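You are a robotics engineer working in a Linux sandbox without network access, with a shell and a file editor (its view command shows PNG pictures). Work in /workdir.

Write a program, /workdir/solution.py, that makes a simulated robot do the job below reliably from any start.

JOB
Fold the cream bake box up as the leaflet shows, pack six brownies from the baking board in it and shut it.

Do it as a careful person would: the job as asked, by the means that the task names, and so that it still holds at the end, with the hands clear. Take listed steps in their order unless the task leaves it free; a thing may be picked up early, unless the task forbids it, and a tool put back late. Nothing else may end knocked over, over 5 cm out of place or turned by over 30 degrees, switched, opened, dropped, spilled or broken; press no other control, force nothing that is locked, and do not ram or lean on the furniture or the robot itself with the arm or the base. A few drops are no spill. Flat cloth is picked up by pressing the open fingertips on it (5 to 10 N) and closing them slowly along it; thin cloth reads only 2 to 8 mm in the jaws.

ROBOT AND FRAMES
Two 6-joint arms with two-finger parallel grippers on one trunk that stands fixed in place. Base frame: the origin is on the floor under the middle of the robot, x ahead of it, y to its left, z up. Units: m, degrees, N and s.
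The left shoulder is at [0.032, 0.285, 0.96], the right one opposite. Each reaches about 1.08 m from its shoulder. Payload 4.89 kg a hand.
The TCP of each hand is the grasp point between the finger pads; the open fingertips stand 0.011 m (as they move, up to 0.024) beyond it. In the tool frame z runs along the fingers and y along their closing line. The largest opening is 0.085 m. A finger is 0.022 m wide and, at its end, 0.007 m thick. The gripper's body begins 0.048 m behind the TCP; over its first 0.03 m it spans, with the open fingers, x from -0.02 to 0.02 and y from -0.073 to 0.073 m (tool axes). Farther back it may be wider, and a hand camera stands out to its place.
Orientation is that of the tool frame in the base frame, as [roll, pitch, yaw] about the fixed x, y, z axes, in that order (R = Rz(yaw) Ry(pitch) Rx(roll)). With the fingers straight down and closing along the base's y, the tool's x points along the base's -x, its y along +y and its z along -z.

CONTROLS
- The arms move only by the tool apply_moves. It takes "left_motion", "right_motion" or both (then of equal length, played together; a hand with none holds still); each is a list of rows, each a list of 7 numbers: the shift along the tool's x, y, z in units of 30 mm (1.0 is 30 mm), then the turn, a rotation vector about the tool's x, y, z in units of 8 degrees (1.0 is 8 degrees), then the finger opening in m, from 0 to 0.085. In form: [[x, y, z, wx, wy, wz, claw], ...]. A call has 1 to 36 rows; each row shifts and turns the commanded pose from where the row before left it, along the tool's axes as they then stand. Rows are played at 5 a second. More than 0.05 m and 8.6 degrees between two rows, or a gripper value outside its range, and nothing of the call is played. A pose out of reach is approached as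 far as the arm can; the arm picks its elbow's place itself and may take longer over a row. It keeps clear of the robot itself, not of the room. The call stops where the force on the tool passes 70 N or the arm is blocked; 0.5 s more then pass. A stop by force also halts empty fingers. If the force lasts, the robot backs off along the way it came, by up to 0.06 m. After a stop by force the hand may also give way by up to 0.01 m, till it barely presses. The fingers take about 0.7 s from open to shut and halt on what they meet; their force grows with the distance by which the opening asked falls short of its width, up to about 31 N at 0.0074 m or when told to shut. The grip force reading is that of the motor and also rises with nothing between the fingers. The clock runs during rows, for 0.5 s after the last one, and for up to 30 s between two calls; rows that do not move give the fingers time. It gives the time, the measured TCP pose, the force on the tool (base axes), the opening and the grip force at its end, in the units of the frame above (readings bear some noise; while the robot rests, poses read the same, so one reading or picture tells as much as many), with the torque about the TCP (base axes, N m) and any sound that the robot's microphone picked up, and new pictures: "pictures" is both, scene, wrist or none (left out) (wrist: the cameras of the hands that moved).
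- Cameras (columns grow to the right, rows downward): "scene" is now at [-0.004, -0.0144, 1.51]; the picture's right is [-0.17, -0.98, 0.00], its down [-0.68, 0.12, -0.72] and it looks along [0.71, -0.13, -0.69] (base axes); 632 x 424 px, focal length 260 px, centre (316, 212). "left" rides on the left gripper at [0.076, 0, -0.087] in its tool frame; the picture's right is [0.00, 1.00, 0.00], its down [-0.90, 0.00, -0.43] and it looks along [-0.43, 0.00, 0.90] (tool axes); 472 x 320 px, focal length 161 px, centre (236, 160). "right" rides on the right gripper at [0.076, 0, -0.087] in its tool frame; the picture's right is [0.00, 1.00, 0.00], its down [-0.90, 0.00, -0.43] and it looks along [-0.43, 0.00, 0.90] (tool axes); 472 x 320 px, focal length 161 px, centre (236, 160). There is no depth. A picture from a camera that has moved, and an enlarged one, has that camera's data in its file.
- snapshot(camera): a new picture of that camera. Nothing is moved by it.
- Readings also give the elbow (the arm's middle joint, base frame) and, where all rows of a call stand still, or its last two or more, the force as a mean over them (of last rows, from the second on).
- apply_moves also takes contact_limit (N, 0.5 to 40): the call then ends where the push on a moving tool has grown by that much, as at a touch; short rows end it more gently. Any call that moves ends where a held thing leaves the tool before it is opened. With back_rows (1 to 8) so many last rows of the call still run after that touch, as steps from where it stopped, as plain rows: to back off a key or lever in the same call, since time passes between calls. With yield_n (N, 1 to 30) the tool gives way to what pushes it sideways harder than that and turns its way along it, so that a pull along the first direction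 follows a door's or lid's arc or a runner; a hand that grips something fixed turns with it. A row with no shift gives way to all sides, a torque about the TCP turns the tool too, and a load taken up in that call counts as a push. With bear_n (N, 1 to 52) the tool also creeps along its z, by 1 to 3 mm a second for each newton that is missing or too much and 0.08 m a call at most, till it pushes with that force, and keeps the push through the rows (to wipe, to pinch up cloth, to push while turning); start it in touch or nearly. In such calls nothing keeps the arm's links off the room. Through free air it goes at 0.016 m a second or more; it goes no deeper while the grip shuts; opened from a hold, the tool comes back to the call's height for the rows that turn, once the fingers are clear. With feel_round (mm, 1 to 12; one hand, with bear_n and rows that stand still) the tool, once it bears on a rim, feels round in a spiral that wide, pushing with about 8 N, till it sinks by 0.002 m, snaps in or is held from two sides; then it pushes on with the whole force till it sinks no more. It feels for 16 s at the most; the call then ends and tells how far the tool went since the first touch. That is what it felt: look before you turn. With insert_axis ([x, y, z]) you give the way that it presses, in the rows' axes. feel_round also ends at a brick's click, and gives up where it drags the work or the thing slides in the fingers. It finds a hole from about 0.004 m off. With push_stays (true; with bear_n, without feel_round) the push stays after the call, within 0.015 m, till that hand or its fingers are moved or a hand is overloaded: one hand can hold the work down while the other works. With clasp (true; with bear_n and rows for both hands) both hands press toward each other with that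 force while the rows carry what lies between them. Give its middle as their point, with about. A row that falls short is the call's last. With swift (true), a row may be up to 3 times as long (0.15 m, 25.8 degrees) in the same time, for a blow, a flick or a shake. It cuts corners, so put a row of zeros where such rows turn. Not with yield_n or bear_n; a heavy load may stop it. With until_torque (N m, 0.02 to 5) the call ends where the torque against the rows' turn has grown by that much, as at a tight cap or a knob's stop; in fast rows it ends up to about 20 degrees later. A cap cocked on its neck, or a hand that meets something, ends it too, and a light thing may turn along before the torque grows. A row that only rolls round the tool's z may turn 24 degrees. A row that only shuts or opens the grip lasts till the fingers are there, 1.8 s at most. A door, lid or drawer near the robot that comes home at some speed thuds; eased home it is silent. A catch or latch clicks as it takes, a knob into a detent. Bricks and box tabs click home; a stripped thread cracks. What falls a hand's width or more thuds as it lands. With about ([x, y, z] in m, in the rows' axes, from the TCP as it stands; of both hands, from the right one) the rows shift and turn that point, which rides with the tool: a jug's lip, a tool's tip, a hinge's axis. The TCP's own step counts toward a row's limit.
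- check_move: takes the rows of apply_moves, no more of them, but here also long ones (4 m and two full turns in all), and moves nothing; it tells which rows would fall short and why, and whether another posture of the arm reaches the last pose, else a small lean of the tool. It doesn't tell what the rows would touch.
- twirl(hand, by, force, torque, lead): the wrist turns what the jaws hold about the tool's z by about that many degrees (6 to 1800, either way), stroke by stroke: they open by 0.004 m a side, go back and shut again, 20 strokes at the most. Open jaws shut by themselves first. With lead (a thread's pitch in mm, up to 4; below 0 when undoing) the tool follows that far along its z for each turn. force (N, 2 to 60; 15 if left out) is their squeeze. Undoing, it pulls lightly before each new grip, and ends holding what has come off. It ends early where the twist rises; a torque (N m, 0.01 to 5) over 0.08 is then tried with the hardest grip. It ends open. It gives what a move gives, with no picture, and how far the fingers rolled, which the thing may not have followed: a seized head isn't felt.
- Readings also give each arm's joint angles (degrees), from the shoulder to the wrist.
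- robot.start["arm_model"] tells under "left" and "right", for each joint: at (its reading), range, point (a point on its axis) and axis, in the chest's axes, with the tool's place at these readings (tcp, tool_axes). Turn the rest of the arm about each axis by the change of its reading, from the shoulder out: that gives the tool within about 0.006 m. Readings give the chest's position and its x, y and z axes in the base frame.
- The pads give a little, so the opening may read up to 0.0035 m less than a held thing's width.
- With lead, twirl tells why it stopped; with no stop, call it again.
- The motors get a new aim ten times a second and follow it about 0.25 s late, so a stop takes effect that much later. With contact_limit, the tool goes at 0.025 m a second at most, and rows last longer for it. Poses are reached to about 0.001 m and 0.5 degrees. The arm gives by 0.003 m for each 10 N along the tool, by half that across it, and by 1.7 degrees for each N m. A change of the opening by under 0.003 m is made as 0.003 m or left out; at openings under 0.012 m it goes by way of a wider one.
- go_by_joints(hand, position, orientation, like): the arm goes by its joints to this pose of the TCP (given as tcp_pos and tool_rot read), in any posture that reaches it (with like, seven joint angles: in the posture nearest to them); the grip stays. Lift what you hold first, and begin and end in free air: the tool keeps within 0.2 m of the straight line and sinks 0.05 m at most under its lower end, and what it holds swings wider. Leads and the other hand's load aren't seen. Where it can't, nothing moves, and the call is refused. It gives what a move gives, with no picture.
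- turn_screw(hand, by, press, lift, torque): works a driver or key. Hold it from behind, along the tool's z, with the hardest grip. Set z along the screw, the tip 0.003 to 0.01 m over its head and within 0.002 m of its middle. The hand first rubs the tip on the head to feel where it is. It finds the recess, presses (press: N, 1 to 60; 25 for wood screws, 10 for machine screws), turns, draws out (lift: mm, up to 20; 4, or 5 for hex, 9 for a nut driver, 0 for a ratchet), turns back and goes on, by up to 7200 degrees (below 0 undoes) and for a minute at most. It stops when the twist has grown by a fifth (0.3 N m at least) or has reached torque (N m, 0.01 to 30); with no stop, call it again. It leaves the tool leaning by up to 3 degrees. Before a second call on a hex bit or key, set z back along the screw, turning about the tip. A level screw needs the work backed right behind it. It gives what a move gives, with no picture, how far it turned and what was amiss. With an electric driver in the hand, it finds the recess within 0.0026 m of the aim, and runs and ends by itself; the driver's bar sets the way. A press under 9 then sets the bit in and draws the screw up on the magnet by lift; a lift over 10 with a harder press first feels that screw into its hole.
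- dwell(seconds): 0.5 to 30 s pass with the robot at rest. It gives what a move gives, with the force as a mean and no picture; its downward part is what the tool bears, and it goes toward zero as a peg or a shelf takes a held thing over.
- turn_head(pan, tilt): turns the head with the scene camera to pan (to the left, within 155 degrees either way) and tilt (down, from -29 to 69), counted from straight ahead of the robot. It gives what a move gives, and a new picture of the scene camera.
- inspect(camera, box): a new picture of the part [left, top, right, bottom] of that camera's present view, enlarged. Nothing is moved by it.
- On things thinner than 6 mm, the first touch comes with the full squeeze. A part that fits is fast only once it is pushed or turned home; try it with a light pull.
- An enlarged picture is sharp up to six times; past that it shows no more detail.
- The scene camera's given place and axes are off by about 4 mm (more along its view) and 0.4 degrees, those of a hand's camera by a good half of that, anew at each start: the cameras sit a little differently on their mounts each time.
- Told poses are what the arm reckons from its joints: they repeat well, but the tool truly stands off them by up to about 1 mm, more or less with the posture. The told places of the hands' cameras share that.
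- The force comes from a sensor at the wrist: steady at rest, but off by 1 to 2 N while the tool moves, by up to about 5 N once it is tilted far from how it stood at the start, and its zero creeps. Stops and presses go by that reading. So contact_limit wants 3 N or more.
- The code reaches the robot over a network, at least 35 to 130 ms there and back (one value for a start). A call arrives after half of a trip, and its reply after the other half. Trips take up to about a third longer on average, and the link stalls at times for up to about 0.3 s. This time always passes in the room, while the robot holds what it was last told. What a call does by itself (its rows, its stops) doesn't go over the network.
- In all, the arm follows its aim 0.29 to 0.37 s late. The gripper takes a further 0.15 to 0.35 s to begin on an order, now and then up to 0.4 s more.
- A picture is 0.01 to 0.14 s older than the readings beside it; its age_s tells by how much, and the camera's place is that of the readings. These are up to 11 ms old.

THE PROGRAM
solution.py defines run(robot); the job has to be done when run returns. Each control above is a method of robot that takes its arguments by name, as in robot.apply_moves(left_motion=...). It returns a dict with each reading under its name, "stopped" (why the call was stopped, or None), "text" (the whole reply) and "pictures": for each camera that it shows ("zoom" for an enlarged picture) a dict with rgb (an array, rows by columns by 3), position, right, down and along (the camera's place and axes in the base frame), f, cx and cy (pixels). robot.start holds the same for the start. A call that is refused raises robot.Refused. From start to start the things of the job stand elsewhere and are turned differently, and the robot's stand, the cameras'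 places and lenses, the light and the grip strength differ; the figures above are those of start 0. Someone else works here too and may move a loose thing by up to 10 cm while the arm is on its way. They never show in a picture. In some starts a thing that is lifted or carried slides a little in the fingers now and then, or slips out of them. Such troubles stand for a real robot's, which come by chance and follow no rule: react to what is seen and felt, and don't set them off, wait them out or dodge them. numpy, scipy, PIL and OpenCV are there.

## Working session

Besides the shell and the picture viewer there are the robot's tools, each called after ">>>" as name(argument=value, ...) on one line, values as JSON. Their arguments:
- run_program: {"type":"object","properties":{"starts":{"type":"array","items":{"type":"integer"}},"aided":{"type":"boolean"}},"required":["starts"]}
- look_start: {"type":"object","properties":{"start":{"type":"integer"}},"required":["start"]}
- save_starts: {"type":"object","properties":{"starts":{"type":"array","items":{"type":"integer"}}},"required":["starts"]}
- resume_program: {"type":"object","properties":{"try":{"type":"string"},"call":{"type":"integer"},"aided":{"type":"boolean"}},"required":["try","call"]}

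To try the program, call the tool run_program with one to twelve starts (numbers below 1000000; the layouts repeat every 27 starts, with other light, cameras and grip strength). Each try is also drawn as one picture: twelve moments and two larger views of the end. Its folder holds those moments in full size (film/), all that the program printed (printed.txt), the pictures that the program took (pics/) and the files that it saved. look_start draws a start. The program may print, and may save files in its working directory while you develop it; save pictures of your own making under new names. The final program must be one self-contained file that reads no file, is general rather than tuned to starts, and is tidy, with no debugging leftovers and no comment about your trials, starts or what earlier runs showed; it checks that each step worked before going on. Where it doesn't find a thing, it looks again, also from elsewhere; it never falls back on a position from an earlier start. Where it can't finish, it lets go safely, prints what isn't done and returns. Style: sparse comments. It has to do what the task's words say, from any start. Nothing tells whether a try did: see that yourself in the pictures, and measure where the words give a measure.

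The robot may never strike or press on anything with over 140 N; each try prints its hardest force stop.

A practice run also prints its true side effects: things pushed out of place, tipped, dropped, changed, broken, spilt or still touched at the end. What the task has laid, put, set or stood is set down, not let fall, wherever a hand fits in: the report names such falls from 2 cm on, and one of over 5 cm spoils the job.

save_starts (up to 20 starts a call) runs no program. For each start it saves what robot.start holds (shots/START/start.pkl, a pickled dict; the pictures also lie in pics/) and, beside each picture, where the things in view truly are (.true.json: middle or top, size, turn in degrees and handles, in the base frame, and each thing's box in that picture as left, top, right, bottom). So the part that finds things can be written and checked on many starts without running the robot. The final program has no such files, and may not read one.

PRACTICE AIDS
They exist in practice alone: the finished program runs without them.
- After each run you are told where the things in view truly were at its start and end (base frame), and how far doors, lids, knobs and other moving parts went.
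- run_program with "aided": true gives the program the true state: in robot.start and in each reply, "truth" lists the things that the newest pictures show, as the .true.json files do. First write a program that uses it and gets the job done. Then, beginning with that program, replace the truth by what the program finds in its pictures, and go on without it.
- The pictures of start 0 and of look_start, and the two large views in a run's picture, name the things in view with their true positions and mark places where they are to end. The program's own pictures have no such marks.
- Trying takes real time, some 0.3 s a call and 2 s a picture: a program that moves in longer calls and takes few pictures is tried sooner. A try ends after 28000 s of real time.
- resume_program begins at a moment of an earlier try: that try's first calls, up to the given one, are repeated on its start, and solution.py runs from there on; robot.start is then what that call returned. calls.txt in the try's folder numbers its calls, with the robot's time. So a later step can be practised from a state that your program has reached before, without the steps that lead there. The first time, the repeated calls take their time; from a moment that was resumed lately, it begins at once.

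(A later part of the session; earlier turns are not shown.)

```bash
cd /workdir && cat src/b_vision.py
```

```text
# ---------------------------------------------------------------- shapes

class Shape:
    """Convex faces on hinged parts. A state gives x, y, z, yaw and the hinges' angles."""

    def __init__(self, hinges, faces, spacing):
        self.hinges = hinges
        self.parts = ['base', *hinges]
        self.faces = [(self.parts.index(part), np.array(corners, float)) for part, corners, _, _ in faces]
        planes, marks = [], []
        for (part, corners), (*_, normal, folds) in zip(self.faces, faces):
            sides = np.roll(corners, -1, 0) - corners
            outs = unit(np.cross(sides, normal))
            outs *= np.sign((corners[0] - corners.mean(0)) @ outs[0])
            bounds = np.column_stack([outs, (corners * outs).sum(1) + 0.3])
            planes.append([(*normal, corners[0] @ normal), *np.resize(bounds, (8, 4))])
            for k, (corner, side, out) in enumerate(zip(corners, sides, outs)):
                count = max(1, int(np.linalg.norm(side) / spacing))
                marks += [(part, k not in folds, *(corner + side * (i + 0.5) / count), *unit(side), *out, *normal)
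                          for i in range(count)]
        self.planes, self.owner = np.array(planes), [part for part, _ in self.faces]
        marks = np.array(marks)
        self.part, self.cut = marks[:, 0].astype(int), marks[:, 1] > 0
        self.mark, self.along, self.out, self.normal = np.split(marks[:, 2:], 4, 1)

    def place(self, state):
        turns, shifts = [turn(UP, state['yaw'])], [vec(state['x'], state['y'], state['z'])]
        for name, (parent, point, axis) in self.hinges.items():
            k = self.parts.index(parent)
            turns.append(turns[k] @ turn(axis, state[name]))
            shifts.append(shifts[k] + (turns[k] - turns[-1]) @ point)
        return np.array(turns), np.array(shifts)

    def points(self, state, chosen=slice(None)):
        turns, shifts = self.place(state)
        part = self.part[chosen]
        return np.einsum('nij,nj->ni', turns[part], self.mark[chosen]) + shifts[part]

    def polygons(self, state):
        turns, shifts = self.place(state)
        return [corners @ turns[part].T + shifts[part] for part, corners in self.faces]

    def first_hit(self, state, eye, targets):
        """The share of the way from the eye to each target at which a face is met, and that face's normal."""
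        turns, shifts = (values[self.owner] for values in self.place(state))
        normals = self.planes[..., :3] @ turns.transpose(0, 2, 1)
        heights = self.planes[..., 3] + (normals @ (shifts - eye)[..., None])[..., 0]
        front = heights[:, 0] < 0
        normals, heights = normals[front], heights[front, :, None]
        rates = normals @ (targets - eye).T
        share = heights[:, 0] / np.minimum(rates[:, 0], -1e-9)
        share[(rates[:, 1:] * share[:, None] > heights[:, 1:]).any(1)] = np.inf
        return share.min(0), normals[share.argmin(0), 0]

    def riding_on(self, hinge):
        """The parts that this hinge moves."""
        parts = [hinge]
        for name, (parent, _, _) in self.hinges.items():
            parts += [name] if parent in parts else []
        return parts

    def edges(self, state, picture, parts=None):
        """The edge points that should show in a picture: their numbers, then for each its pixel, its outward
        direction, the mm per pixel there, and whether it lies before more of the shape."""
        among = np.flatnonzero(np.isin(self.part, [self.parts.index(part) for part in parts or self.parts]))
        turns = self.place(state)[0][self.part[among]]
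        along, out, normal = (np.einsum('nij,nj->ni', turns, v[among]) for v in (self.along, self.out, self.normal))
        points, eye = self.points(state, among), picture.eye
        pixels, sight = picture.project(points), unit(eye - points)
        facing = ((normal * sight).sum(1) > 0.15) & picture.holds(pixels) & (sample(picture.grey, pixels) < 0.5)
        among, points, pixels, sight, along, out, normal = (v[facing] for v in (among, points, pixels, sight, along, out, normal))
        distance = np.linalg.norm(eye - points, axis=1)
        across = unit(np.cross(along, sight))
        across *= np.sign((across * out).sum(1))[:, None]
        hidden = self.first_hit(state, eye, points - across)[0] < 1 - 6 / distance
        beyond, behind = self.first_hit(state, eye, points + across * 4.5)
        inner = np.isfinite(beyond)
        contrast = (np.abs((behind * normal).sum(1)) < 0.9) | self.cut[among] & ((across * normal).sum(1) < -0.35)
        shown = ~hidden & (~inner | contrast & (beyond > 1 - 5 / distance) & bool(self.hinges))
        outward = unit(picture.project(points + along) - pixels)[:, ::-1] * (1, -1)
        outward *= np.sign((outward * (picture.project(points + across) - pixels)).sum(1))[:, None]
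        return [values[shown] for values in (among, pixels, outward, distance / picture.f, inner)]


def rectangle(x0, x1, y0, y1):
    return [(x0, y0), (x1, y0), (x1, y1), (x0, y1)]


def card_shape():
    """The blank: origin under the middle of the base, y toward the lid."""
    hinges, faces = {}, []

    def panel(name, outline, folds, parent=None, at=None, out=None):
        if parent:
            hinges[name] = parent, vec(*at, 1.5), np.cross(out, UP)
        for z, normal in ((3, UP), (0, -UP)):
            faces.append((name, [(x, y, z) for x, y in outline], normal, folds))

    panel('base', rectangle(-86.5, 86.5, -91.5, 91.5), (0, 1, 2, 3))
    panel('front', rectangle(-86.5, 86.5, -142.5, -91.5), (0, 2), 'base', (0, -91.5), -Y)
    panel('top', rectangle(-82.5, 82.5, -149.5, -142.5), (0, 2), 'front', (0, -142.5), -Y)
    panel('inner', rectangle(-82.5, 82.5, -198, -149.5), (0, 2), 'top', (0, -149.5), -Y)
    panel('back', rectangle(-86.5, 86.5, 91.5, 142.7), (0, 2), 'base', (0, 91.5), Y)
    panel('lid', rectangle(-82, 82, 142.7, 315.3), (0, 1, 2, 3), 'back', (0, 142.7), Y)
    panel('flap', [(-77, 315.3), (77, 315.3), (66, 358), (-66, 358)], (0,), 'lid', (0, 315.3), Y)
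    wing = [(82, 309), (82, 148.5), (90, 151), (98.5, 156.5), (106.5, 164), (114.5, 176), (125, 196), (125, 292.5)]
    for s in (-1, 1):
        panel('inner', rectangle(s * 29, s * 65, -201.5, -197), (1, 2, 3))
        panel(('side', s), rectangle(s * 86.5, s * 138, -88, 88), (0, 2, 3), 'base', (s * 86.5, 0), s * X)
        panel(('wing', s), [(s * x, y) for x, y in wing], (0,), 'lid', (s * 82.1, 0), s * X)
        for t, end in ((-1, 148.5), (1, 146.5)):
            ear = [(89, 88), (136, 88), (136, end - 20), (126, end), (89, end)]
            panel(('ear', s, t), [(s * x, t * y) for x, y in ear], (0,), ('side', s), (0, t * 88.1), t * Y)
    return Shape(hinges, faces, 7)


def block_shape(length, width, height, spacing):
    low, high = ([(x, y, z) for x, y in rectangle(-length / 2, length / 2, -width / 2, width / 2)] for z in (0, height))
    faces = [('base', high, UP, range(4))]
    for k, normal in enumerate((-Y, X, Y, -X)):
        faces.append(('base', [low[k], low[(k + 1) % 4], high[(k + 1) % 4], high[k]], normal, range(4)))
    return Shape({}, faces, spacing)


CARD = card_shape()
BROWNIE = block_shape(42.5, 51.5, 22, 4)
BOARD = block_shape(150, 250, 10, 8)
TABLE = 740.0
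RIM = 10.0
TABLE_GRID = np.array([(x, y, TABLE) for x in range(690, 1060, 10) for y in range(-500, 500, 10)])


def frame_of(state):
    return Frame(state['x'], state['y'], state['z'], state['yaw'])


def at_frame(state, frame):
    return {**state, 'x': frame.origin[0], 'y': frame.origin[1], 'yaw': frame.yaw}


# ---------------------------------------------------------------- pictures

def sample(image, pixels):
    grid = np.asarray(pixels, np.float32).reshape(-1, 2)
    padded = np.resize(grid, (len(grid) // 1000 + 1, 1000, 2))
    values = cv2.remap(image, padded, None, cv2.INTER_LINEAR, borderMode=cv2.BORDER_REPLICATE)
    return values.reshape(-1)[:len(grid)].reshape(np.shape(pixels)[:-1])


class Picture:
    """A picture with its camera. The mount is that camera's correction: a shift and a turn in its own axes."""

    def __init__(self, data, mount, solids):
        self.mount = mount
        self.origin = vec(*data['position']) * 1000
        self.axes = np.column_stack([data['right'], data['down'], data['along']])
        self.f, self.centre = data['f'], vec(data['cx'], data['cy']) - 0.5
        rgb = cv2.GaussianBlur(data['rgb'].astype(np.float32), (0, 0), 0.7)
        self.size = vec(rgb.shape[1], rgb.shape[0])
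        red, green, blue = cv2.split(rgb + 4)
        seen = self.project(TABLE_GRID)
        r, g, b = (sample(channel, seen) for channel in (red, green, blue))
        top = self.holds(seen) & (g < 0.76 * r) & (b > 0.75 * g) & (r > 50)
        if top.sum() > 20:
            r, g, b = r[top], g[top], b[top]
            level, tint = float(np.percentile(r, 65)), (0.63 / float(np.median(g / r)), 0.58 / float(np.median(b / r)))
        else:
            level, tint = 160.0, (1.0, 1.0)
        self.red, self.green, self.blue = red, green, blue = red / level, green * tint[0] / level, blue * tint[1] / level
        self.pale = (green + blue) / 2 - 0.605 * red
        grey = blue > red * np.interp(red, (0.3, 0.6, 0.95, 1.1), (0.72, 0.9, 0.95, 1.1))
        self.grey = cv2.morphologyEx(grey.astype(np.float32), cv2.MORPH_OPEN, np.ones((4, 4)))
        for solid in solids:
            if ((solid - self.origin) @ self.axes[:, 2]).min() > 3:
                cv2.fillConvexPoly(self.grey, cv2.convexHull(self.project(solid).astype(np.int32)), 1)
        self.cream = ((self.pale > 0.16 * red) & (red > 0.4)).astype(np.float32) * (1 - self.grey)
        self.card = ((self.pale > 0.08 * red) & (red > 0.22)).astype(np.float32) * (1 - self.grey)
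        self.shade = np.log(green + 0.1)
        self.wood = np.clip((green - blue) / red, 0, 1)

    def brown(self):
        pitch = (self.origin[2] - TABLE) / max(-self.axes[2, 2], 0.5) / self.f
        wide, speck = (np.ones((max(2, int(size / pitch)),) * 2) for size in (130, 6))
        dark = 1 - cv2.morphologyEx(self.red, cv2.MORPH_OPEN, speck) / cv2.morphologyEx(self.red, cv2.MORPH_CLOSE, wide)
        hue = (self.green > 0.675 * self.red) & (self.pale < 0.19 * self.red)
        return np.clip((dark - 0.2) / 0.2, 0, 1) * hue * (1 - self.grey)

    @property
    def eye(self):
        return self.origin + self.axes @ self.mount[:3]

    def project(self, points):
        local = (points - self.eye) @ (self.axes @ Rotation.from_rotvec(self.mount[3:], degrees=True).as_matrix())
        return local[..., :2] / np.maximum(local[..., 2:], 1) * self.f + self.centre

    def holds(self, pixels):
        return ((pixels > 3) & (pixels < self.size - 4)).all(-1)

    def cover(self, polygons):
        """The pixels that these polygons cover."""
        mask = np.zeros(self.card.shape, np.uint8)
        for outline in np.split(self.project(np.vstack(polygons)), np.cumsum([len(corners) for corners in polygons[:-1]])):
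            cv2.fillConvexPoly(mask, (outline * 8).astype(np.int32), 1, shift=3)
        return mask > 0

    def strike_out(self, brownie):
        """Take a known brownie out of the brown image."""
        corners = (np.vstack(BROWNIE.polygons(brownie))[:, None] + BALL * 5).reshape(-1, 3)
        cv2.fillConvexPoly(self.brown, cv2.convexHull(self.project(corners).astype(np.int32)), 0)

    def read(self, image, points):
        pixels = self.project(points)
        return sample(image, pixels) * self.holds(pixels)


def card_look(picture):
    """The image that falls at the card's edges, by how much at least, and where the card may be."""
    return picture.pale, 0.025, picture.card


def brownie_look(picture):
    return -np.log(picture.red + 0.1), 0.08, picture.brown


def board_look(picture):
    return picture.green - 0.63 * picture.red, 0.04, np.maximum(picture.card, picture.wood > 0.11)


def find_edges(picture, look, reach, pixels, outward, pitch, inner):
    """How far out each edge really lies, in pixels, and whether it was found."""
    feature, least, inside = look(picture)
    limit = np.maximum(reach / pitch, 1.5)
    steps = np.arange(-2 * int(limit.max() + 2), 2 * int(limit.max() + 2) + 1) / 2
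    lines = pixels[:, None] + outward[:, None] * steps[:, None]
    sideways = (outward[:, ::-1] * (1, -1) * np.maximum(1.3 / pitch, 1)[:, None])[:, None]
    profiles = (sum(sample(image, lines + k * sideways) for k in (-1, 0, 1)) / 3 for image in (feature, picture.shade))
    fall, dimming = (profile[:, :-4] - profile[:, 4:] for profile in profiles)
    fall[inner] = np.abs(dimming[inner]) * least / 0.05
    steps, lines = steps[2:-2], lines[:, 2:-2]
    peak = (fall >= np.roll(fall, 1, 1)) & (fall > np.roll(fall, -1, 1)) & (fall > least)
    peak &= np.abs(steps) <= limit[:, None]
    peak &= sample(inside, lines - 2.5 * outward[:, None]) > 0.5
    peak &= sample(picture.grey, lines + 2.5 * outward[:, None]) < 0.5
    merit = peak * np.sqrt(np.maximum(fall, 0)) * (1.3 - (steps / limit[:, None]) ** 2)
    best = np.clip(merit.argmax(1), 1, len(steps) - 2)
    a, b, c = (fall[np.arange(len(best)), best + k] for k in (-1, 0, 1))
    return steps[best] + np.clip((a - c) / (4 * np.minimum(a - 2 * b + c, -1e-6)), -0.5, 0.5), peak.any(1)


def fit(shape, look, state, pictures, slack, reaches=(10, 6, 4, 2.5, 2.5), mounts=()):
    """Fit a shape to the edges in the pictures.

    slack tells how far each free value may be off; mounts lists (mount, slack) for cameras to correct too.
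    Returns the state and the share of its edges that were found.
    """
    names = list(slack)
    prior = np.concatenate([[state[name] for name in names], *(np.zeros(6) for _ in mounts)])
    loose = np.concatenate([list(slack.values()), *(s for _, s in mounts)])
    values = np.concatenate([prior[:len(names)], *(m for m, _ in mounts)])

    def use(values):
        for k, (mount, _) in enumerate(mounts):
            mount[:] = values[len(names) + 6 * k:][:6]
        return {**state, **dict(zip(names, values))}

    def misses(values):
        now = use(values)
        return np.concatenate([((picture.project(shape.points(now, chosen)) - pixels) * scale).sum(1)
                               for picture, chosen, pixels, scale in matches])

    for reach in reaches:
        now, matches, expected = use(values), [], 0
        for picture in pictures:
            chosen, pixels, outward, pitch, inner = shape.edges(now, picture)
            if len(chosen):
                offset, found = find_edges(picture, look, reach, pixels, outward, pitch, inner)
                found &= ~inner | (reach < 5)
                trust = np.where(inner, 0.5, np.where(shape.cut[chosen], 1, 0.7))
                scale = outward * (pitch / np.hypot(1, 0.5 * pitch) * trust)[:, None]
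                if found.any():
                    matches.append((picture, chosen[found], (pixels + outward * offset[:, None])[found], scale[found]))
                expected += np.where(inner, found, 1).sum()
        if not matches:
            return now, 0
        slope = np.column_stack([misses(values + 0.01 * e) for e in np.eye(len(values))])
        miss = misses(values)
        slope = (slope - miss[:, None]) / 0.01
        change = np.zeros(len(values))
        for width in reach * vec(1, 0.6, 0.4, 0.3, 0.25, 0.25):
            weight = 0.4 / (1 + ((miss + slope @ change) / width) ** 2) ** 1.5
            change = np.linalg.solve(slope.T * weight @ slope + np.diag(loose ** -2.0),
                                     (prior - values) / loose ** 2 - slope.T * weight @ miss)
        values = values + change
    return use(values), (np.abs(misses(values)) < 1.5).sum() / max(expected, 8)


def merit(state, pictures, parts=None, reach=3):
    """How well the pictures bear the card out: by the edges of these parts, and by what it covers."""
    total, polygons = 0, CARD.polygons(state)
    for picture in pictures:
        _, *edges = CARD.edges(state, picture, parts)
        *_, pitch, inner = edges
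        if len(pitch):
            offset, found = find_edges(picture, card_look, reach, *edges)
            total += ((found * (1 - (offset * pitch / (1.5 * reach)) ** 2) - 0.35) * np.where(inner, 0.6, 1)).sum()
        area = (np.linalg.norm(picture.eye - frame_of(state).origin) / picture.f) ** 2
        total += (2 * picture.card + picture.grey - 1)[picture.cover(polygons)].sum() * area / 100
    return total


def scan(state, hinge, low, high, step):
    """The states in which the hinge takes what rides on it through its range, by so many mm a step."""
    moved = np.linalg.norm(CARD.points({**state, hinge: state[hinge] + 1}) - CARD.points(state), axis=1).max()
    return [state, *({**state, hinge: angle} for angle in (low, *span(low, high, step / moved)))]


def scan_hinges(state, pictures, unknown):
    """The angles of the unknown hinges that the pictures bear out best."""
    def best(states, hinge, reach):
        return max(states, key=lambda other: merit(other, pictures, CARD.riding_on(hinge), reach)
                   - sum(abs(other[name] - state[name]) for name in unknown) / 30)

    first, *others = unknown
    if others and others[0] in CARD.riding_on(first):
        starts = [state, *({**state, first: angle} for angle in span(*unknown[first], 10))]
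        state = best([other for start in starts for other in scan(start, others[0], *unknown[others[0]], 11)], first, 6)
    for hinge in [*unknown, *others[:1]]:
        state = best(scan(state, hinge, *unknown[hinge], 3.5), hinge, 3)
    return state


def search(shape, state, picture, image, reach, swing, step):
    """The shift and turn of the shape that best puts its outline round the bright part of the image."""
    chosen, _, outward, pitch, inner = shape.edges(state, picture)
    if inner.all():
        return state
    every = np.flatnonzero(~inner)[::max(1, (~inner).sum() // 90)]
    chosen, pitch = chosen[every], np.median(pitch)
    frame = frame_of(state)
    points, along = frame.local(shape.points(state, chosen)), outward[every]
    image = cv2.GaussianBlur(image, (0, 0), max(0.5, 0.35 * step / pitch))
    offsets = np.arange(-reach, reach + 0.1, step)
    shifts = np.array([(x, y, 0) for x in offsets for y in offsets])
    radius = np.linalg.norm(points[:, :2], axis=1).max()
    best = -np.inf, frame
    for yaw in span(-swing, swing, np.degrees(1.2 * step / radius)):
        turned = frame.child(0, 0, yaw)
        edge = picture.project(turned.world(points) + shifts[:, None])
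        out = along @ turn(UP, yaw)[:2, :2] * max(1.5, 0.7 * step / pitch)
        scores = ((sample(image, edge - out) - sample(image, edge + out)) * picture.holds(edge)).mean(1)
        if scores.max() > best[0]:
            best = scores.max(), Frame(*(frame.origin + shifts[scores.argmax()]), turned.yaw)
    return at_frame(state, best[1])


def search_card(guess, picture, reach):
    rough = search(CARD, guess, picture, (picture.cream + 2 * picture.card + 1.5 * picture.grey) / 3, reach, 180 if reach > 200 else 40, max(10, reach / 15))
    return fit(CARD, card_look, rough, [picture], {'x': 30, 'y': 30, 'yaw': 10}, (20, 12, 6))[0]


def locate_card(guess, pictures, loose, unknown):
    """Fit the card. Loose hinges may have moved a little; unknown ones lie anywhere in their given ranges."""
    slack = {'x': 12, 'y': 12, 'yaw': 5, **{hinge: 3 for hinge in (*loose, *unknown)}}
    state, support = fit(CARD, card_look, guess, pictures, slack)
    if unknown:
        state, support = fit(CARD, card_look, scan_hinges(state, pictures, unknown), pictures, slack, (4, 2.5, 2.5))
    return state, support


def find_table_edge(picture, guess, reach, swing, step):
    """The table's near edge as a frame whose x points into the table, and how well its wooden rim shows."""
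    lengths = np.arange(-400, 401, 10.0)
    depths = np.arange(-reach, reach + 0.1, step)
    grid = np.stack(np.meshgrid(depths + RIM, lengths, [0.0], indexing='ij'), -1)[:, :, 0]
    width = max(2.5, 1.5 * step)
    best = 0, guess
    for yaw in span(-swing, swing, step / 6):
        frame = guess.child(0, 0, yaw)
        points = frame.world(grid)
        rim, top = (picture.read(picture.wood, points + k * width * frame.R[:, 0]) for k in (-1, 1))
        valid = (rim > 0) & (top > 0) & (top < 0.2)
        scores = (np.clip(rim - top, 0, 0.3) * valid).sum(1) / max(valid.sum(1).max(), 20)
        if scores.max() > best[0]:
            best = scores.max(), frame.child(depths[scores.argmax()], 0, 0)
    return best[1], best[0]


def top_of(brownie):
    return frame_of(brownie).world([(x, y, 23) for x in range(-18, 19, 4) for y in range(-22, 23, 4)])


def settle_brownie(guess, picture, slack):
    """The brownie that lies almost as guessed, or None."""
    state, support = fit(BROWNIE, brownie_look, guess, [picture], slack, (7, 5, 3, 2.5))
    if picture.read(picture.brown, top_of(state)).mean() > 0.45 and support > 0.3:
        return {**state, 'support': support}


def fit_brownie(guess, picture, reach):
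    """The brownie near the guess, or None."""
    rough = search(BROWNIE, guess, picture, picture.brown, reach, 90, 3)
    fits = [settle_brownie({**rough, 'yaw': rough['yaw'] + extra}, picture, {'x': 10, 'y': 10, 'yaw': 20}) for extra in (0, 90)]
    return max(filter(None, fits), key=lambda state: state['support'], default=None)


def distinct(brownies):
    kept = []
    for state in sorted(brownies, key=lambda state: -state['support']):
        if all(np.hypot(state['x'] - other['x'], state['y'] - other['y']) > 41 for other in kept):
            kept.append(state)
    return kept


def find_brownies(picture, table, floor_at):
    """All brownies in the picture; floor_at gives the height of what lies under a point."""
    grid = table.world(np.stack(np.meshgrid(np.arange(0, 560, 3.0), np.arange(-900, 600, 3.0), [20.0]), -1)[:, :, 0])
    brown = cv2.GaussianBlur(picture.read(picture.brown, grid).astype(np.float32), (0, 0), 4.5)
    found = []
    for _ in range(20):
        spot = np.unravel_index(brown.argmax(), brown.shape)
        if brown[spot] < 0.4:
            break
        x, y, _ = grid[spot]
        state = fit_brownie({'x': x, 'y': y, 'z': floor_at(grid[spot]), 'yaw': 0.0}, picture, 15)
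        found += [state] if state else []
        brown[np.linalg.norm(grid - grid[spot], axis=-1) < 30] = 0
    return distinct(found)


def find_board(picture, guess, reach, box):
    """The baking board within reach of the guess, and the share of its edges that were found."""
    wood = np.maximum(np.clip((picture.wood - 0.075) / 0.06, 0, 1), picture.brown) * ~picture.cover(CARD.polygons(box))
    guesses = guess, search(BOARD, guess, picture, wood.astype(np.float32), reach, 90, 12)
    return max((fit(BOARD, board_look, state, [picture], {'x': 20, 'y': 20, 'yaw': 10}, (14, 10, 6, 4)) for state in guesses),
               key=lambda result: result[1])
```

```bash
cd /workdir && cat lg.sh ex.sh; ls runs | tail -12; N=9 bash ex.sh 043
```

```text
#!/bin/bash
# lg.sh run_dir : log without the settled hinges
sed -E 's/ e[LR][fb]=(8[5-9]|9[0-4])(\/(8[5-9]|9[0-4]))?//g; s/ s[LR]=(8[6-9]|9[0-4])(\/(8[6-9]|9[0-4]))?//g; s/stopped in row/row/; s/; the commanded pose is now the measured one//' runs/$1/log.txt | cut -c1-${W:-230}
#!/bin/bash
# ex.sh RUN : the exceptions in the logs of a run
for d in $(ls -d runs/$1_start* | sort -t t -k3 -n); do echo "--- ${d#runs/}: $(tail -1 $d/log.txt)"; grep -E "trying again|STOP|Error|check |! " $d/log.txt | grep -vE "hand\): left$|heard: [a-z ,]*click[a-z ,]*$" | cut -c1-${W:-150} | head -${N:-8}; done
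042_start5
042_start8
043_start1
043_start10
043_start11
043_start14
043_start20
043_start3
043_start4
043_start6
043_start7
043_start9
--- 043_start1: == end #333 t=705 real=1099
STOP pack Trouble('the baking board is not to be seen')
--- 043_start3: == end #405 t=906 real=1451
packing: the brownie is not where it was; trying again
--- 043_start4: == end #394 t=908 real=1466
--- 043_start6: == end #394 t=836 real=1414
--- 043_start7: == end #410 t=900 real=1438
--- 043_start9: == end #397 t=848 real=1321
--- 043_start10: == end #241 t=603 real=1017
STOP fold_front Trouble('rolling the front wall did not work')
--- 043_start11: == end #397 t=886 real=1409
   #130 check right hand would fall short: row 36 (row 36: the arm would meet the other arm; short by 0.018 m and 0.0 degrees; no clear posture reache
   #131 check right hand would fall short: row 36 (row 36: the arm would meet the other arm; short by 0.018 m and 0.0 degrees; no clear posture reache
   #311 ! stopped in row 7 (right hand): the force on the tool changed by as much as was asked; the commanded pose now lies on the row's line, as far 
--- 043_start14: == end #413 t=903 real=1430
   #308 ! stopped in row 7 (left hand): the force on the tool changed by as much as was asked; the commanded pose now lies on the row's line, as far a
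--- 043_start20: == end #284 t=558 real=933
   #215 check right hand would fall short: row 10, 11, 12, 13, 14, 15, 16, 17, 18, 19, 20, 21, 22, 23, 24, 25, 26, 27, 28, 29, 30, 31, 32, 33, 34 (row
   #216 check right hand would fall short: row 10, 11, 12, 13, 14, 15, 16, 17, 18, 19, 20, 21, 22, 23, 24, 25, 26, 27, 28, 29, 30, 31, 32, 33, 34 (row
   #217 check right hand would fall short: row 10, 11, 12, 13, 14, 15, 16, 17, 18, 19, 20, 21, 22, 23, 24, 25, 26, 27, 28, 29, 30, 31, 32, 33, 34 (row
   #218 check right hand would fall short: row 10, 11, 12, 13, 14, 15, 16, 17, 18, 19, 20, 21, 22, 23, 24, 25, 26, 27, 28, 29, 30, 31, 32, 33, 34 (row
   #219 check right hand would fall short: row 8, 9, 10, 11, 12, 13, 14, 15, 16, 17, 18, 19, 20, 21, 22, 23, 24, 25, 26, 27, 28, 29, 30, 31, 32, 33, 3
   #220 check right hand would fall short: row 9, 10, 11, 12, 13, 14, 15, 16, 17, 18, 19, 20, 21, 22, 23, 24, 25, 26, 27, 28, 29, 30, 31, 32, 33, 34, 
   #221 check right hand would fall short: row 8, 9, 10, 11, 12, 13, 14, 15, 16, 17, 18, 19, 20, 21, 22, 23, 24, 25, 26, 27, 28, 29, 30, 31, 32, 33, 3
   #222 check right hand would fall short: row 9, 10, 11, 12, 13, 14, 15, 16, 17, 18, 19, 20, 21, 22, 23, 24, 25, 26, 27, 28, 29, 30, 31, 32, 33, 34, 
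raising the lid: the place is out of reach; trying again
```

```bash
cd /workdir && for s in 3 11 14; do echo "=== $s"; W=170 bash lg.sh 043_start$s | sed -n '/== 7/,$p'; done
```

```text
=== 3
== 7 pack #221 t=538 real=913
   #222 ! row 2 (left hand): left
  #230 t=555 here e=(-0.5,0.2,-0.3) sup=0.93 d=1.2
  #236 t=568 look  sup=0.92 back=23 lid=-2 flap=94 wL=42 wR=41/42
  #240 t=570 out=6 in  true 
  #245 hover_over d=(-0.8,0.0,2) sup=0.96 err=(0.4,0.6,z0,-0)
  #250 pack_one d=(-1.2,-2.5,0) sup=0.77 err=(1.0,-2.1,z0,0)
  #251 t=587 here e=(-1.0,0.1,-0.1) sup=0.93 d=0.6
  #258 t=599 out=5 in (32,-52)0 true (32,-50)
  #263 hover_over d=(-0.7,0.0,3) sup=0.98 err=(1.4,0.3,z0,0)
  #268 pack_one d=(-0.5,-1.3,0) sup=0.83 err=(0.6,-1.0,z1,-0)
  #269 t=616 here e=(-0.9,0.0,-0.1) sup=0.92 d=0.6
  #276 t=628 out=4 in (32,-52)0 (-32,-53)0 true (-33,-51)
  #281 hover_over d=(-1.4,0.0,4) sup=0.96 err=(1.3,1.2,z0,-0)
  #286 pack_one d=(-0.2,-2.7,0) sup=0.87 err=(0.9,-1.3,z1,0)
  #287 t=645 here e=(-0.9,0.1,-0.2) sup=0.95 d=0.4
  #294 t=657 out=3 in (32,-52)0 (-32,-53)0 (32,-1)0 true (-33,-51) (31,1)
  #299 hover_over None err=(-52.7,-4.4,z0,-2)
packing: the brownie is not where it was; trying again
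  #302 t=672 look  sup=0.95 back=22 lid=-2 flap=93 wL=41 wR=40/42
  #306 t=674 out=3 in (32,-52)0 (-32,-53)0 (32,-1)0 true (-33,-51) (31,1)
  #311 hover_over d=(0.1,-0.4,0) sup=1.00 err=(1.2,0.8,z0,0)
  #316 pack_one d=(-0.3,2.5,0) sup=0.74 err=(0.4,4.3,z1,0)
  #317 t=691 here e=(-0.5,0.1,-0.3) sup=0.94 d=0.9
  #324 t=703 out=2 in (32,-52)0 (-32,-53)0 (32,-1)0 (-32,-0)0 true (-33,-51) (-34,1)
  #329 hover_over d=(-0.9,0.2,2) sup=1.00 err=(-15.8,81.9,z0,-5)
  #334 pack_one d=(0.1,-2.5,0) sup=0.87 err=(0.7,-1.8,z1,0)
  #335 t=722 here e=(-0.0,1.3,0.0) sup=1.00 d=2.5
  #342 t=734 out=1 in (32,-52)0 (-32,-53)0 (32,-1)0 (-32,-0)0 (32,51)0 true (-33,-51) (31,52)
  #347 hover_over d=(-1.3,0.1,3) sup=1.00 err=(0.8,0.6,z0,-0)
  #352 pack_one d=(-0.4,3.0,-0) sup=0.71 err=(0.2,3.7,z2,-0)
  #353 t=753 here e=(-0.2,0.1,-0.1) sup=0.94 d=1.1
  #360 t=764 out=0 in (32,-52)0 (-32,-53)0 (32,-1)0 (-32,-0)0 (32,51)0 (-32,52)0 true (-33,-51) (-33,53)
== 8 shut #360 t=764 real=1203
  #364 t=772 here e=(-0.5,-0.6,-0.3) sup=0.95 d=0.2
  #367 t=777 here e=(-0.4,-0.6,-0.3) sup=0.94 d=0.2
  #373 t=804 look e=(-0.5,-0.1,-0.0) sup=0.91 inner=90/85 back=38/38 lid=-0 flap=93 wL=42 wR=41
   #374 ! row 2 (left hand): left
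  #381 t=823 here e=(-0.2,-0.2,0.2) sup=0.89 d=0.4
  #385 t=842 look  sup=0.89 back=92 lid=59 flap=93 wL=77 wR=95
  #388 t=853 here e=(0.4,1.9,0.3) sup=0.90 d=0.7
  #403 t=896 look e=(0.0,-0.9,-0.3) sup=0.74 inner=90/85 back=88 lid=89/92 flap=64/90 wL=91/88 sR=95 wR=95/88
  #405 t=906 look130  sup=0.97 back=92 lid=85 flap=106 wL=86 wR=95
== end #405 t=906 real=1451
=== 11
== 7 pack #224 t=535 real=904
   #225 ! row 2 (left hand): left
  #233 t=553 here e=(-0.7,0.5,-0.4) sup=0.94 d=0.8
  #239 t=566 look  sup=0.94 back=22 lid=-2 flap=90 wL=42 wR=41/41
  #243 t=568 out=6 in  true 
  #248 hover_over d=(1.3,0.3,-0) sup=0.76 err=(2.4,-0.1,z0,0)
  #253 pack_one d=(-1.4,-2.2,0) sup=0.48 err=(0.5,-1.2,z1,0)
  #254 t=586 here e=(-0.5,0.4,-0.4) sup=0.92 d=1.0
  #261 t=598 out=5 in (33,-53)0 true (32,-51)
  #266 hover_over d=(1.3,-1.0,-4) sup=0.83 err=(36.0,75.4,z0,-0)
  #271 pack_one d=(-0.6,2.8,-0) sup=0.52 err=(1.5,3.7,z0,0)
  #272 t=615 here e=(-0.5,0.1,-0.4) sup=0.92 d=0.7
  #279 t=626 out=4 in (33,-53)0 (-32,-53)0 true (-33,-51)
  #284 hover_over d=(1.9,-1.0,-3) sup=0.81 err=(1.4,-0.8,z0,0)
  #289 pack_one d=(-1.0,-2.7,-0) sup=0.52 err=(1.0,-2.2,z1,0)
  #290 t=644 here e=(-0.4,0.2,-0.3) sup=0.95 d=0.7
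  #297 t=656 out=3 in (33,-53)0 (-32,-53)0 (33,-0)0 true (-33,-51) (32,1)
  #302 hover_over d=(2.4,-0.5,1) sup=0.94 err=(1.7,-0.1,z0,0)
   #306 ! row 3 (right hand): left
  #308 pack_one d=(-6.8,4.7,-0) sup=0.50 err=(-4.6,5.3,z8,0)
  #309 t=674 here e=(-0.3,0.5,-0.3) sup=0.96 d=1.0
   #311 ! row 7 (right hand): the force on the tool changed by as much as was asked; the commanded pose now lies on the row's line, as far along as the tool got
  #316 t=686 out=2 in (33,-53)0 (-32,-53)0 (33,-0)0 (-32,-0)0 true (-33,-3) (32,1)
  #321 hover_over d=(1.7,-0.3,1) sup=0.98 err=(1.2,0.3,z0,0)
  #326 pack_one d=(-0.5,-1.3,-0) sup=0.81 err=(2.4,-1.3,z-1,0)
  #327 t=704 here e=(-0.2,0.5,-0.3) sup=1.00 d=1.0
  #334 t=716 out=1 in (33,-53)0 (-32,-53)0 (33,-0)0 (-32,-0)0 (32,52)0 true (-33,-3) (32,53)
  #339 hover_over d=(3.1,-1.1,-0) sup=0.78 err=(1.7,-0.3,z0,0)
  #344 pack_one d=(-1.3,3.4,0) sup=0.88 err=(0.9,3.5,z0,-1)
  #345 t=733 here e=(0.2,0.4,-0.2) sup=0.95 d=1.3
  #352 t=744 out=0 in (33,-53)0 (-32,-53)0 (33,-0)0 (-32,-0)0 (32,52)0 (-32,51)0 true (-33,-3) (-33,55) (35,53)
== 8 shut #352 t=744 real=1163
  #356 t=752 here e=(-0.0,-0.8,-0.3) sup=0.97 d=0.6
  #359 t=756 here e=(0.0,-0.9,-0.3) sup=0.97 d=0.7
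  #365 t=784 look e=(-0.4,-0.2,-0.3) sup=0.85 back=44/39 lid=-8 flap=91 wL=43 wR=41
   #366 ! row 2 (left hand): left
  #373 t=802 here e=(0.2,-0.1,-0.1) sup=0.89 d=1.0
  #377 t=822 look  sup=0.95 back=92 lid=59 flap=91 wL=81 wR=95
  #380 t=833 here e=(0.4,1.7,-0.2) sup=0.97 d=0.2
  #395 t=875 look e=(0.1,-1.1,-0.1) sup=0.71 back=87 lid=89/92 flap=64/89 wL=77/88 wR=95
  #397 t=886 look130  sup=0.95 back=92 lid=85 flap=106 wL=86 wR=95
== end #397 t=886 real=1409
=== 14
== 7 pack #238 t=557 real=950
   #239 ! row 2 (right hand): left
  #247 t=574 here e=(-0.5,-1.0,-0.5) sup=0.97 d=1.7
  #253 t=587 look e=(0.5,-0.5,-0.6) sup=0.90 back=21/22 lid=-0/-1 flap=90/89 wL=43/42 wR=42/41
  #257 t=589 out=6 in (-69,58)79 true 
  #262 hover_over d=(2.0,-1.4,0) sup=0.74 err=(2.8,-1.4,z0,-0)
   #266 ! row 1 (left hand): left
  #268 pack_one d=(-1.9,4.4,-0) sup=0.43 err=(2.9,1.0,z0,-0)
  #269 t=608 here e=(0.4,-0.6,-0.4) sup=0.90 d=0.5
  #276 t=618 out=5 in (33,-53)0 true (32,-49)
  #281 hover_over d=(1.2,-1.2,0) sup=1.00 err=(77.7,-6.5,z0,2)
  #286 pack_one d=(-0.3,-0.3,-0) sup=0.76 err=(2.4,-0.5,z-1,-0)
  #287 t=637 here e=(0.3,-0.6,-0.4) sup=0.92 d=0.7
  #294 t=649 out=4 in (33,-53)0 (-32,-53)0 true (34,-49) (-34,-51)
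  #299 hover_over d=(-0.9,-0.5,-0) sup=0.67 err=(-0.6,0.3,z0,0)
   #303 ! row 1 (left hand): left
  #305 pack_one d=(-2.6,-2.3,0) sup=0.41 err=(-3.4,0.2,z6,-0)
  #306 t=669 here e=(0.6,-0.8,-0.4) sup=0.90 d=0.5
   #308 ! row 7 (left hand): the force on the tool changed by as much as was asked; the commanded pose now lies on the row's line, as far along as the tool got
  #313 t=679 out=3 in (33,-53)0 (-32,-53)0 (33,-1)0 true (33,-3) (-34,-51)
  #318 hover_over d=(1.6,-1.6,0) sup=0.94 err=(1.8,-0.5,z0,-0)
  #323 pack_one d=(-1.5,-0.1,-0) sup=0.84 err=(2.6,0.5,z0,-0)
  #324 t=697 here e=(0.6,-0.7,-0.4) sup=0.90 d=0.6
  #331 t=709 out=3 in (33,-53)0 (-32,-53)0 (33,-1)0 (-33,-0)0 true (-36,2) (-34,-51)
  #336 hover_over d=(2.2,-1.5,1) sup=0.94 err=(2.8,-1.0,z0,1)
   #339 ! row 2 (left hand): left
  #342 pack_one d=(-1.5,-1.2,-0) sup=0.74 err=(-0.0,-2.9,z-1,-0)
  #343 t=730 here e=(0.4,-0.8,-0.5) sup=0.89 d=0.7
  #350 t=741 out=1 in (33,-53)0 (-32,-53)0 (33,-1)0 (-33,-0)0 (32,52)0 true (32,53) (-34,-51)
  #355 hover_over d=(0.6,-1.7,-0) sup=0.85 err=(1.4,-0.7,z0,-0)
   #359 ! row 1 (right hand): left
  #361 pack_one d=(2.2,-1.2,-0) sup=0.84 err=(3.6,-0.8,z-2,-0)
  #362 t=760 here e=(0.6,-0.7,-0.5) sup=0.90 d=0.4
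  #369 t=772 out=0 in (33,-53)0 (-32,-53)0 (33,-1)0 (-33,-0)0 (32,52)0 (-33,52)0 true (-36,2) (-34,-51) (35,53) (-33,51)
== 8 shut #369 t=772 real=1217
  #373 t=781 here e=(1.1,-0.7,-0.3) sup=0.90 d=0.6
  #376 t=786 here e=(0.7,-0.3,-0.4) sup=0.92 d=0.1
  #383 t=810 look e=(0.9,-0.2,-0.3) sup=0.93 back=38/39 lid=1 flap=90 wL=43 wR=42
   #384 ! row 2 (right hand): left
  #391 t=831 here e=(0.1,-1.9,-1.0) sup=0.90 d=4.0
  #395 t=851 look e=(-0.3,-0.7,-0.5) sup=0.96 back=90/90 lid=61/62 flap=90 wL=87 wR=95/88
  #398 t=860 here e=(0.6,-0.5,-0.9) sup=0.96 d=1.3
  #413 t=903 look e=(0.9,-1.1,-0.4) sup=0.94 back=90/90 lid=92/92 flap=78/89 wL=79 wR=95/88
== end #413 t=903 real=1430
```

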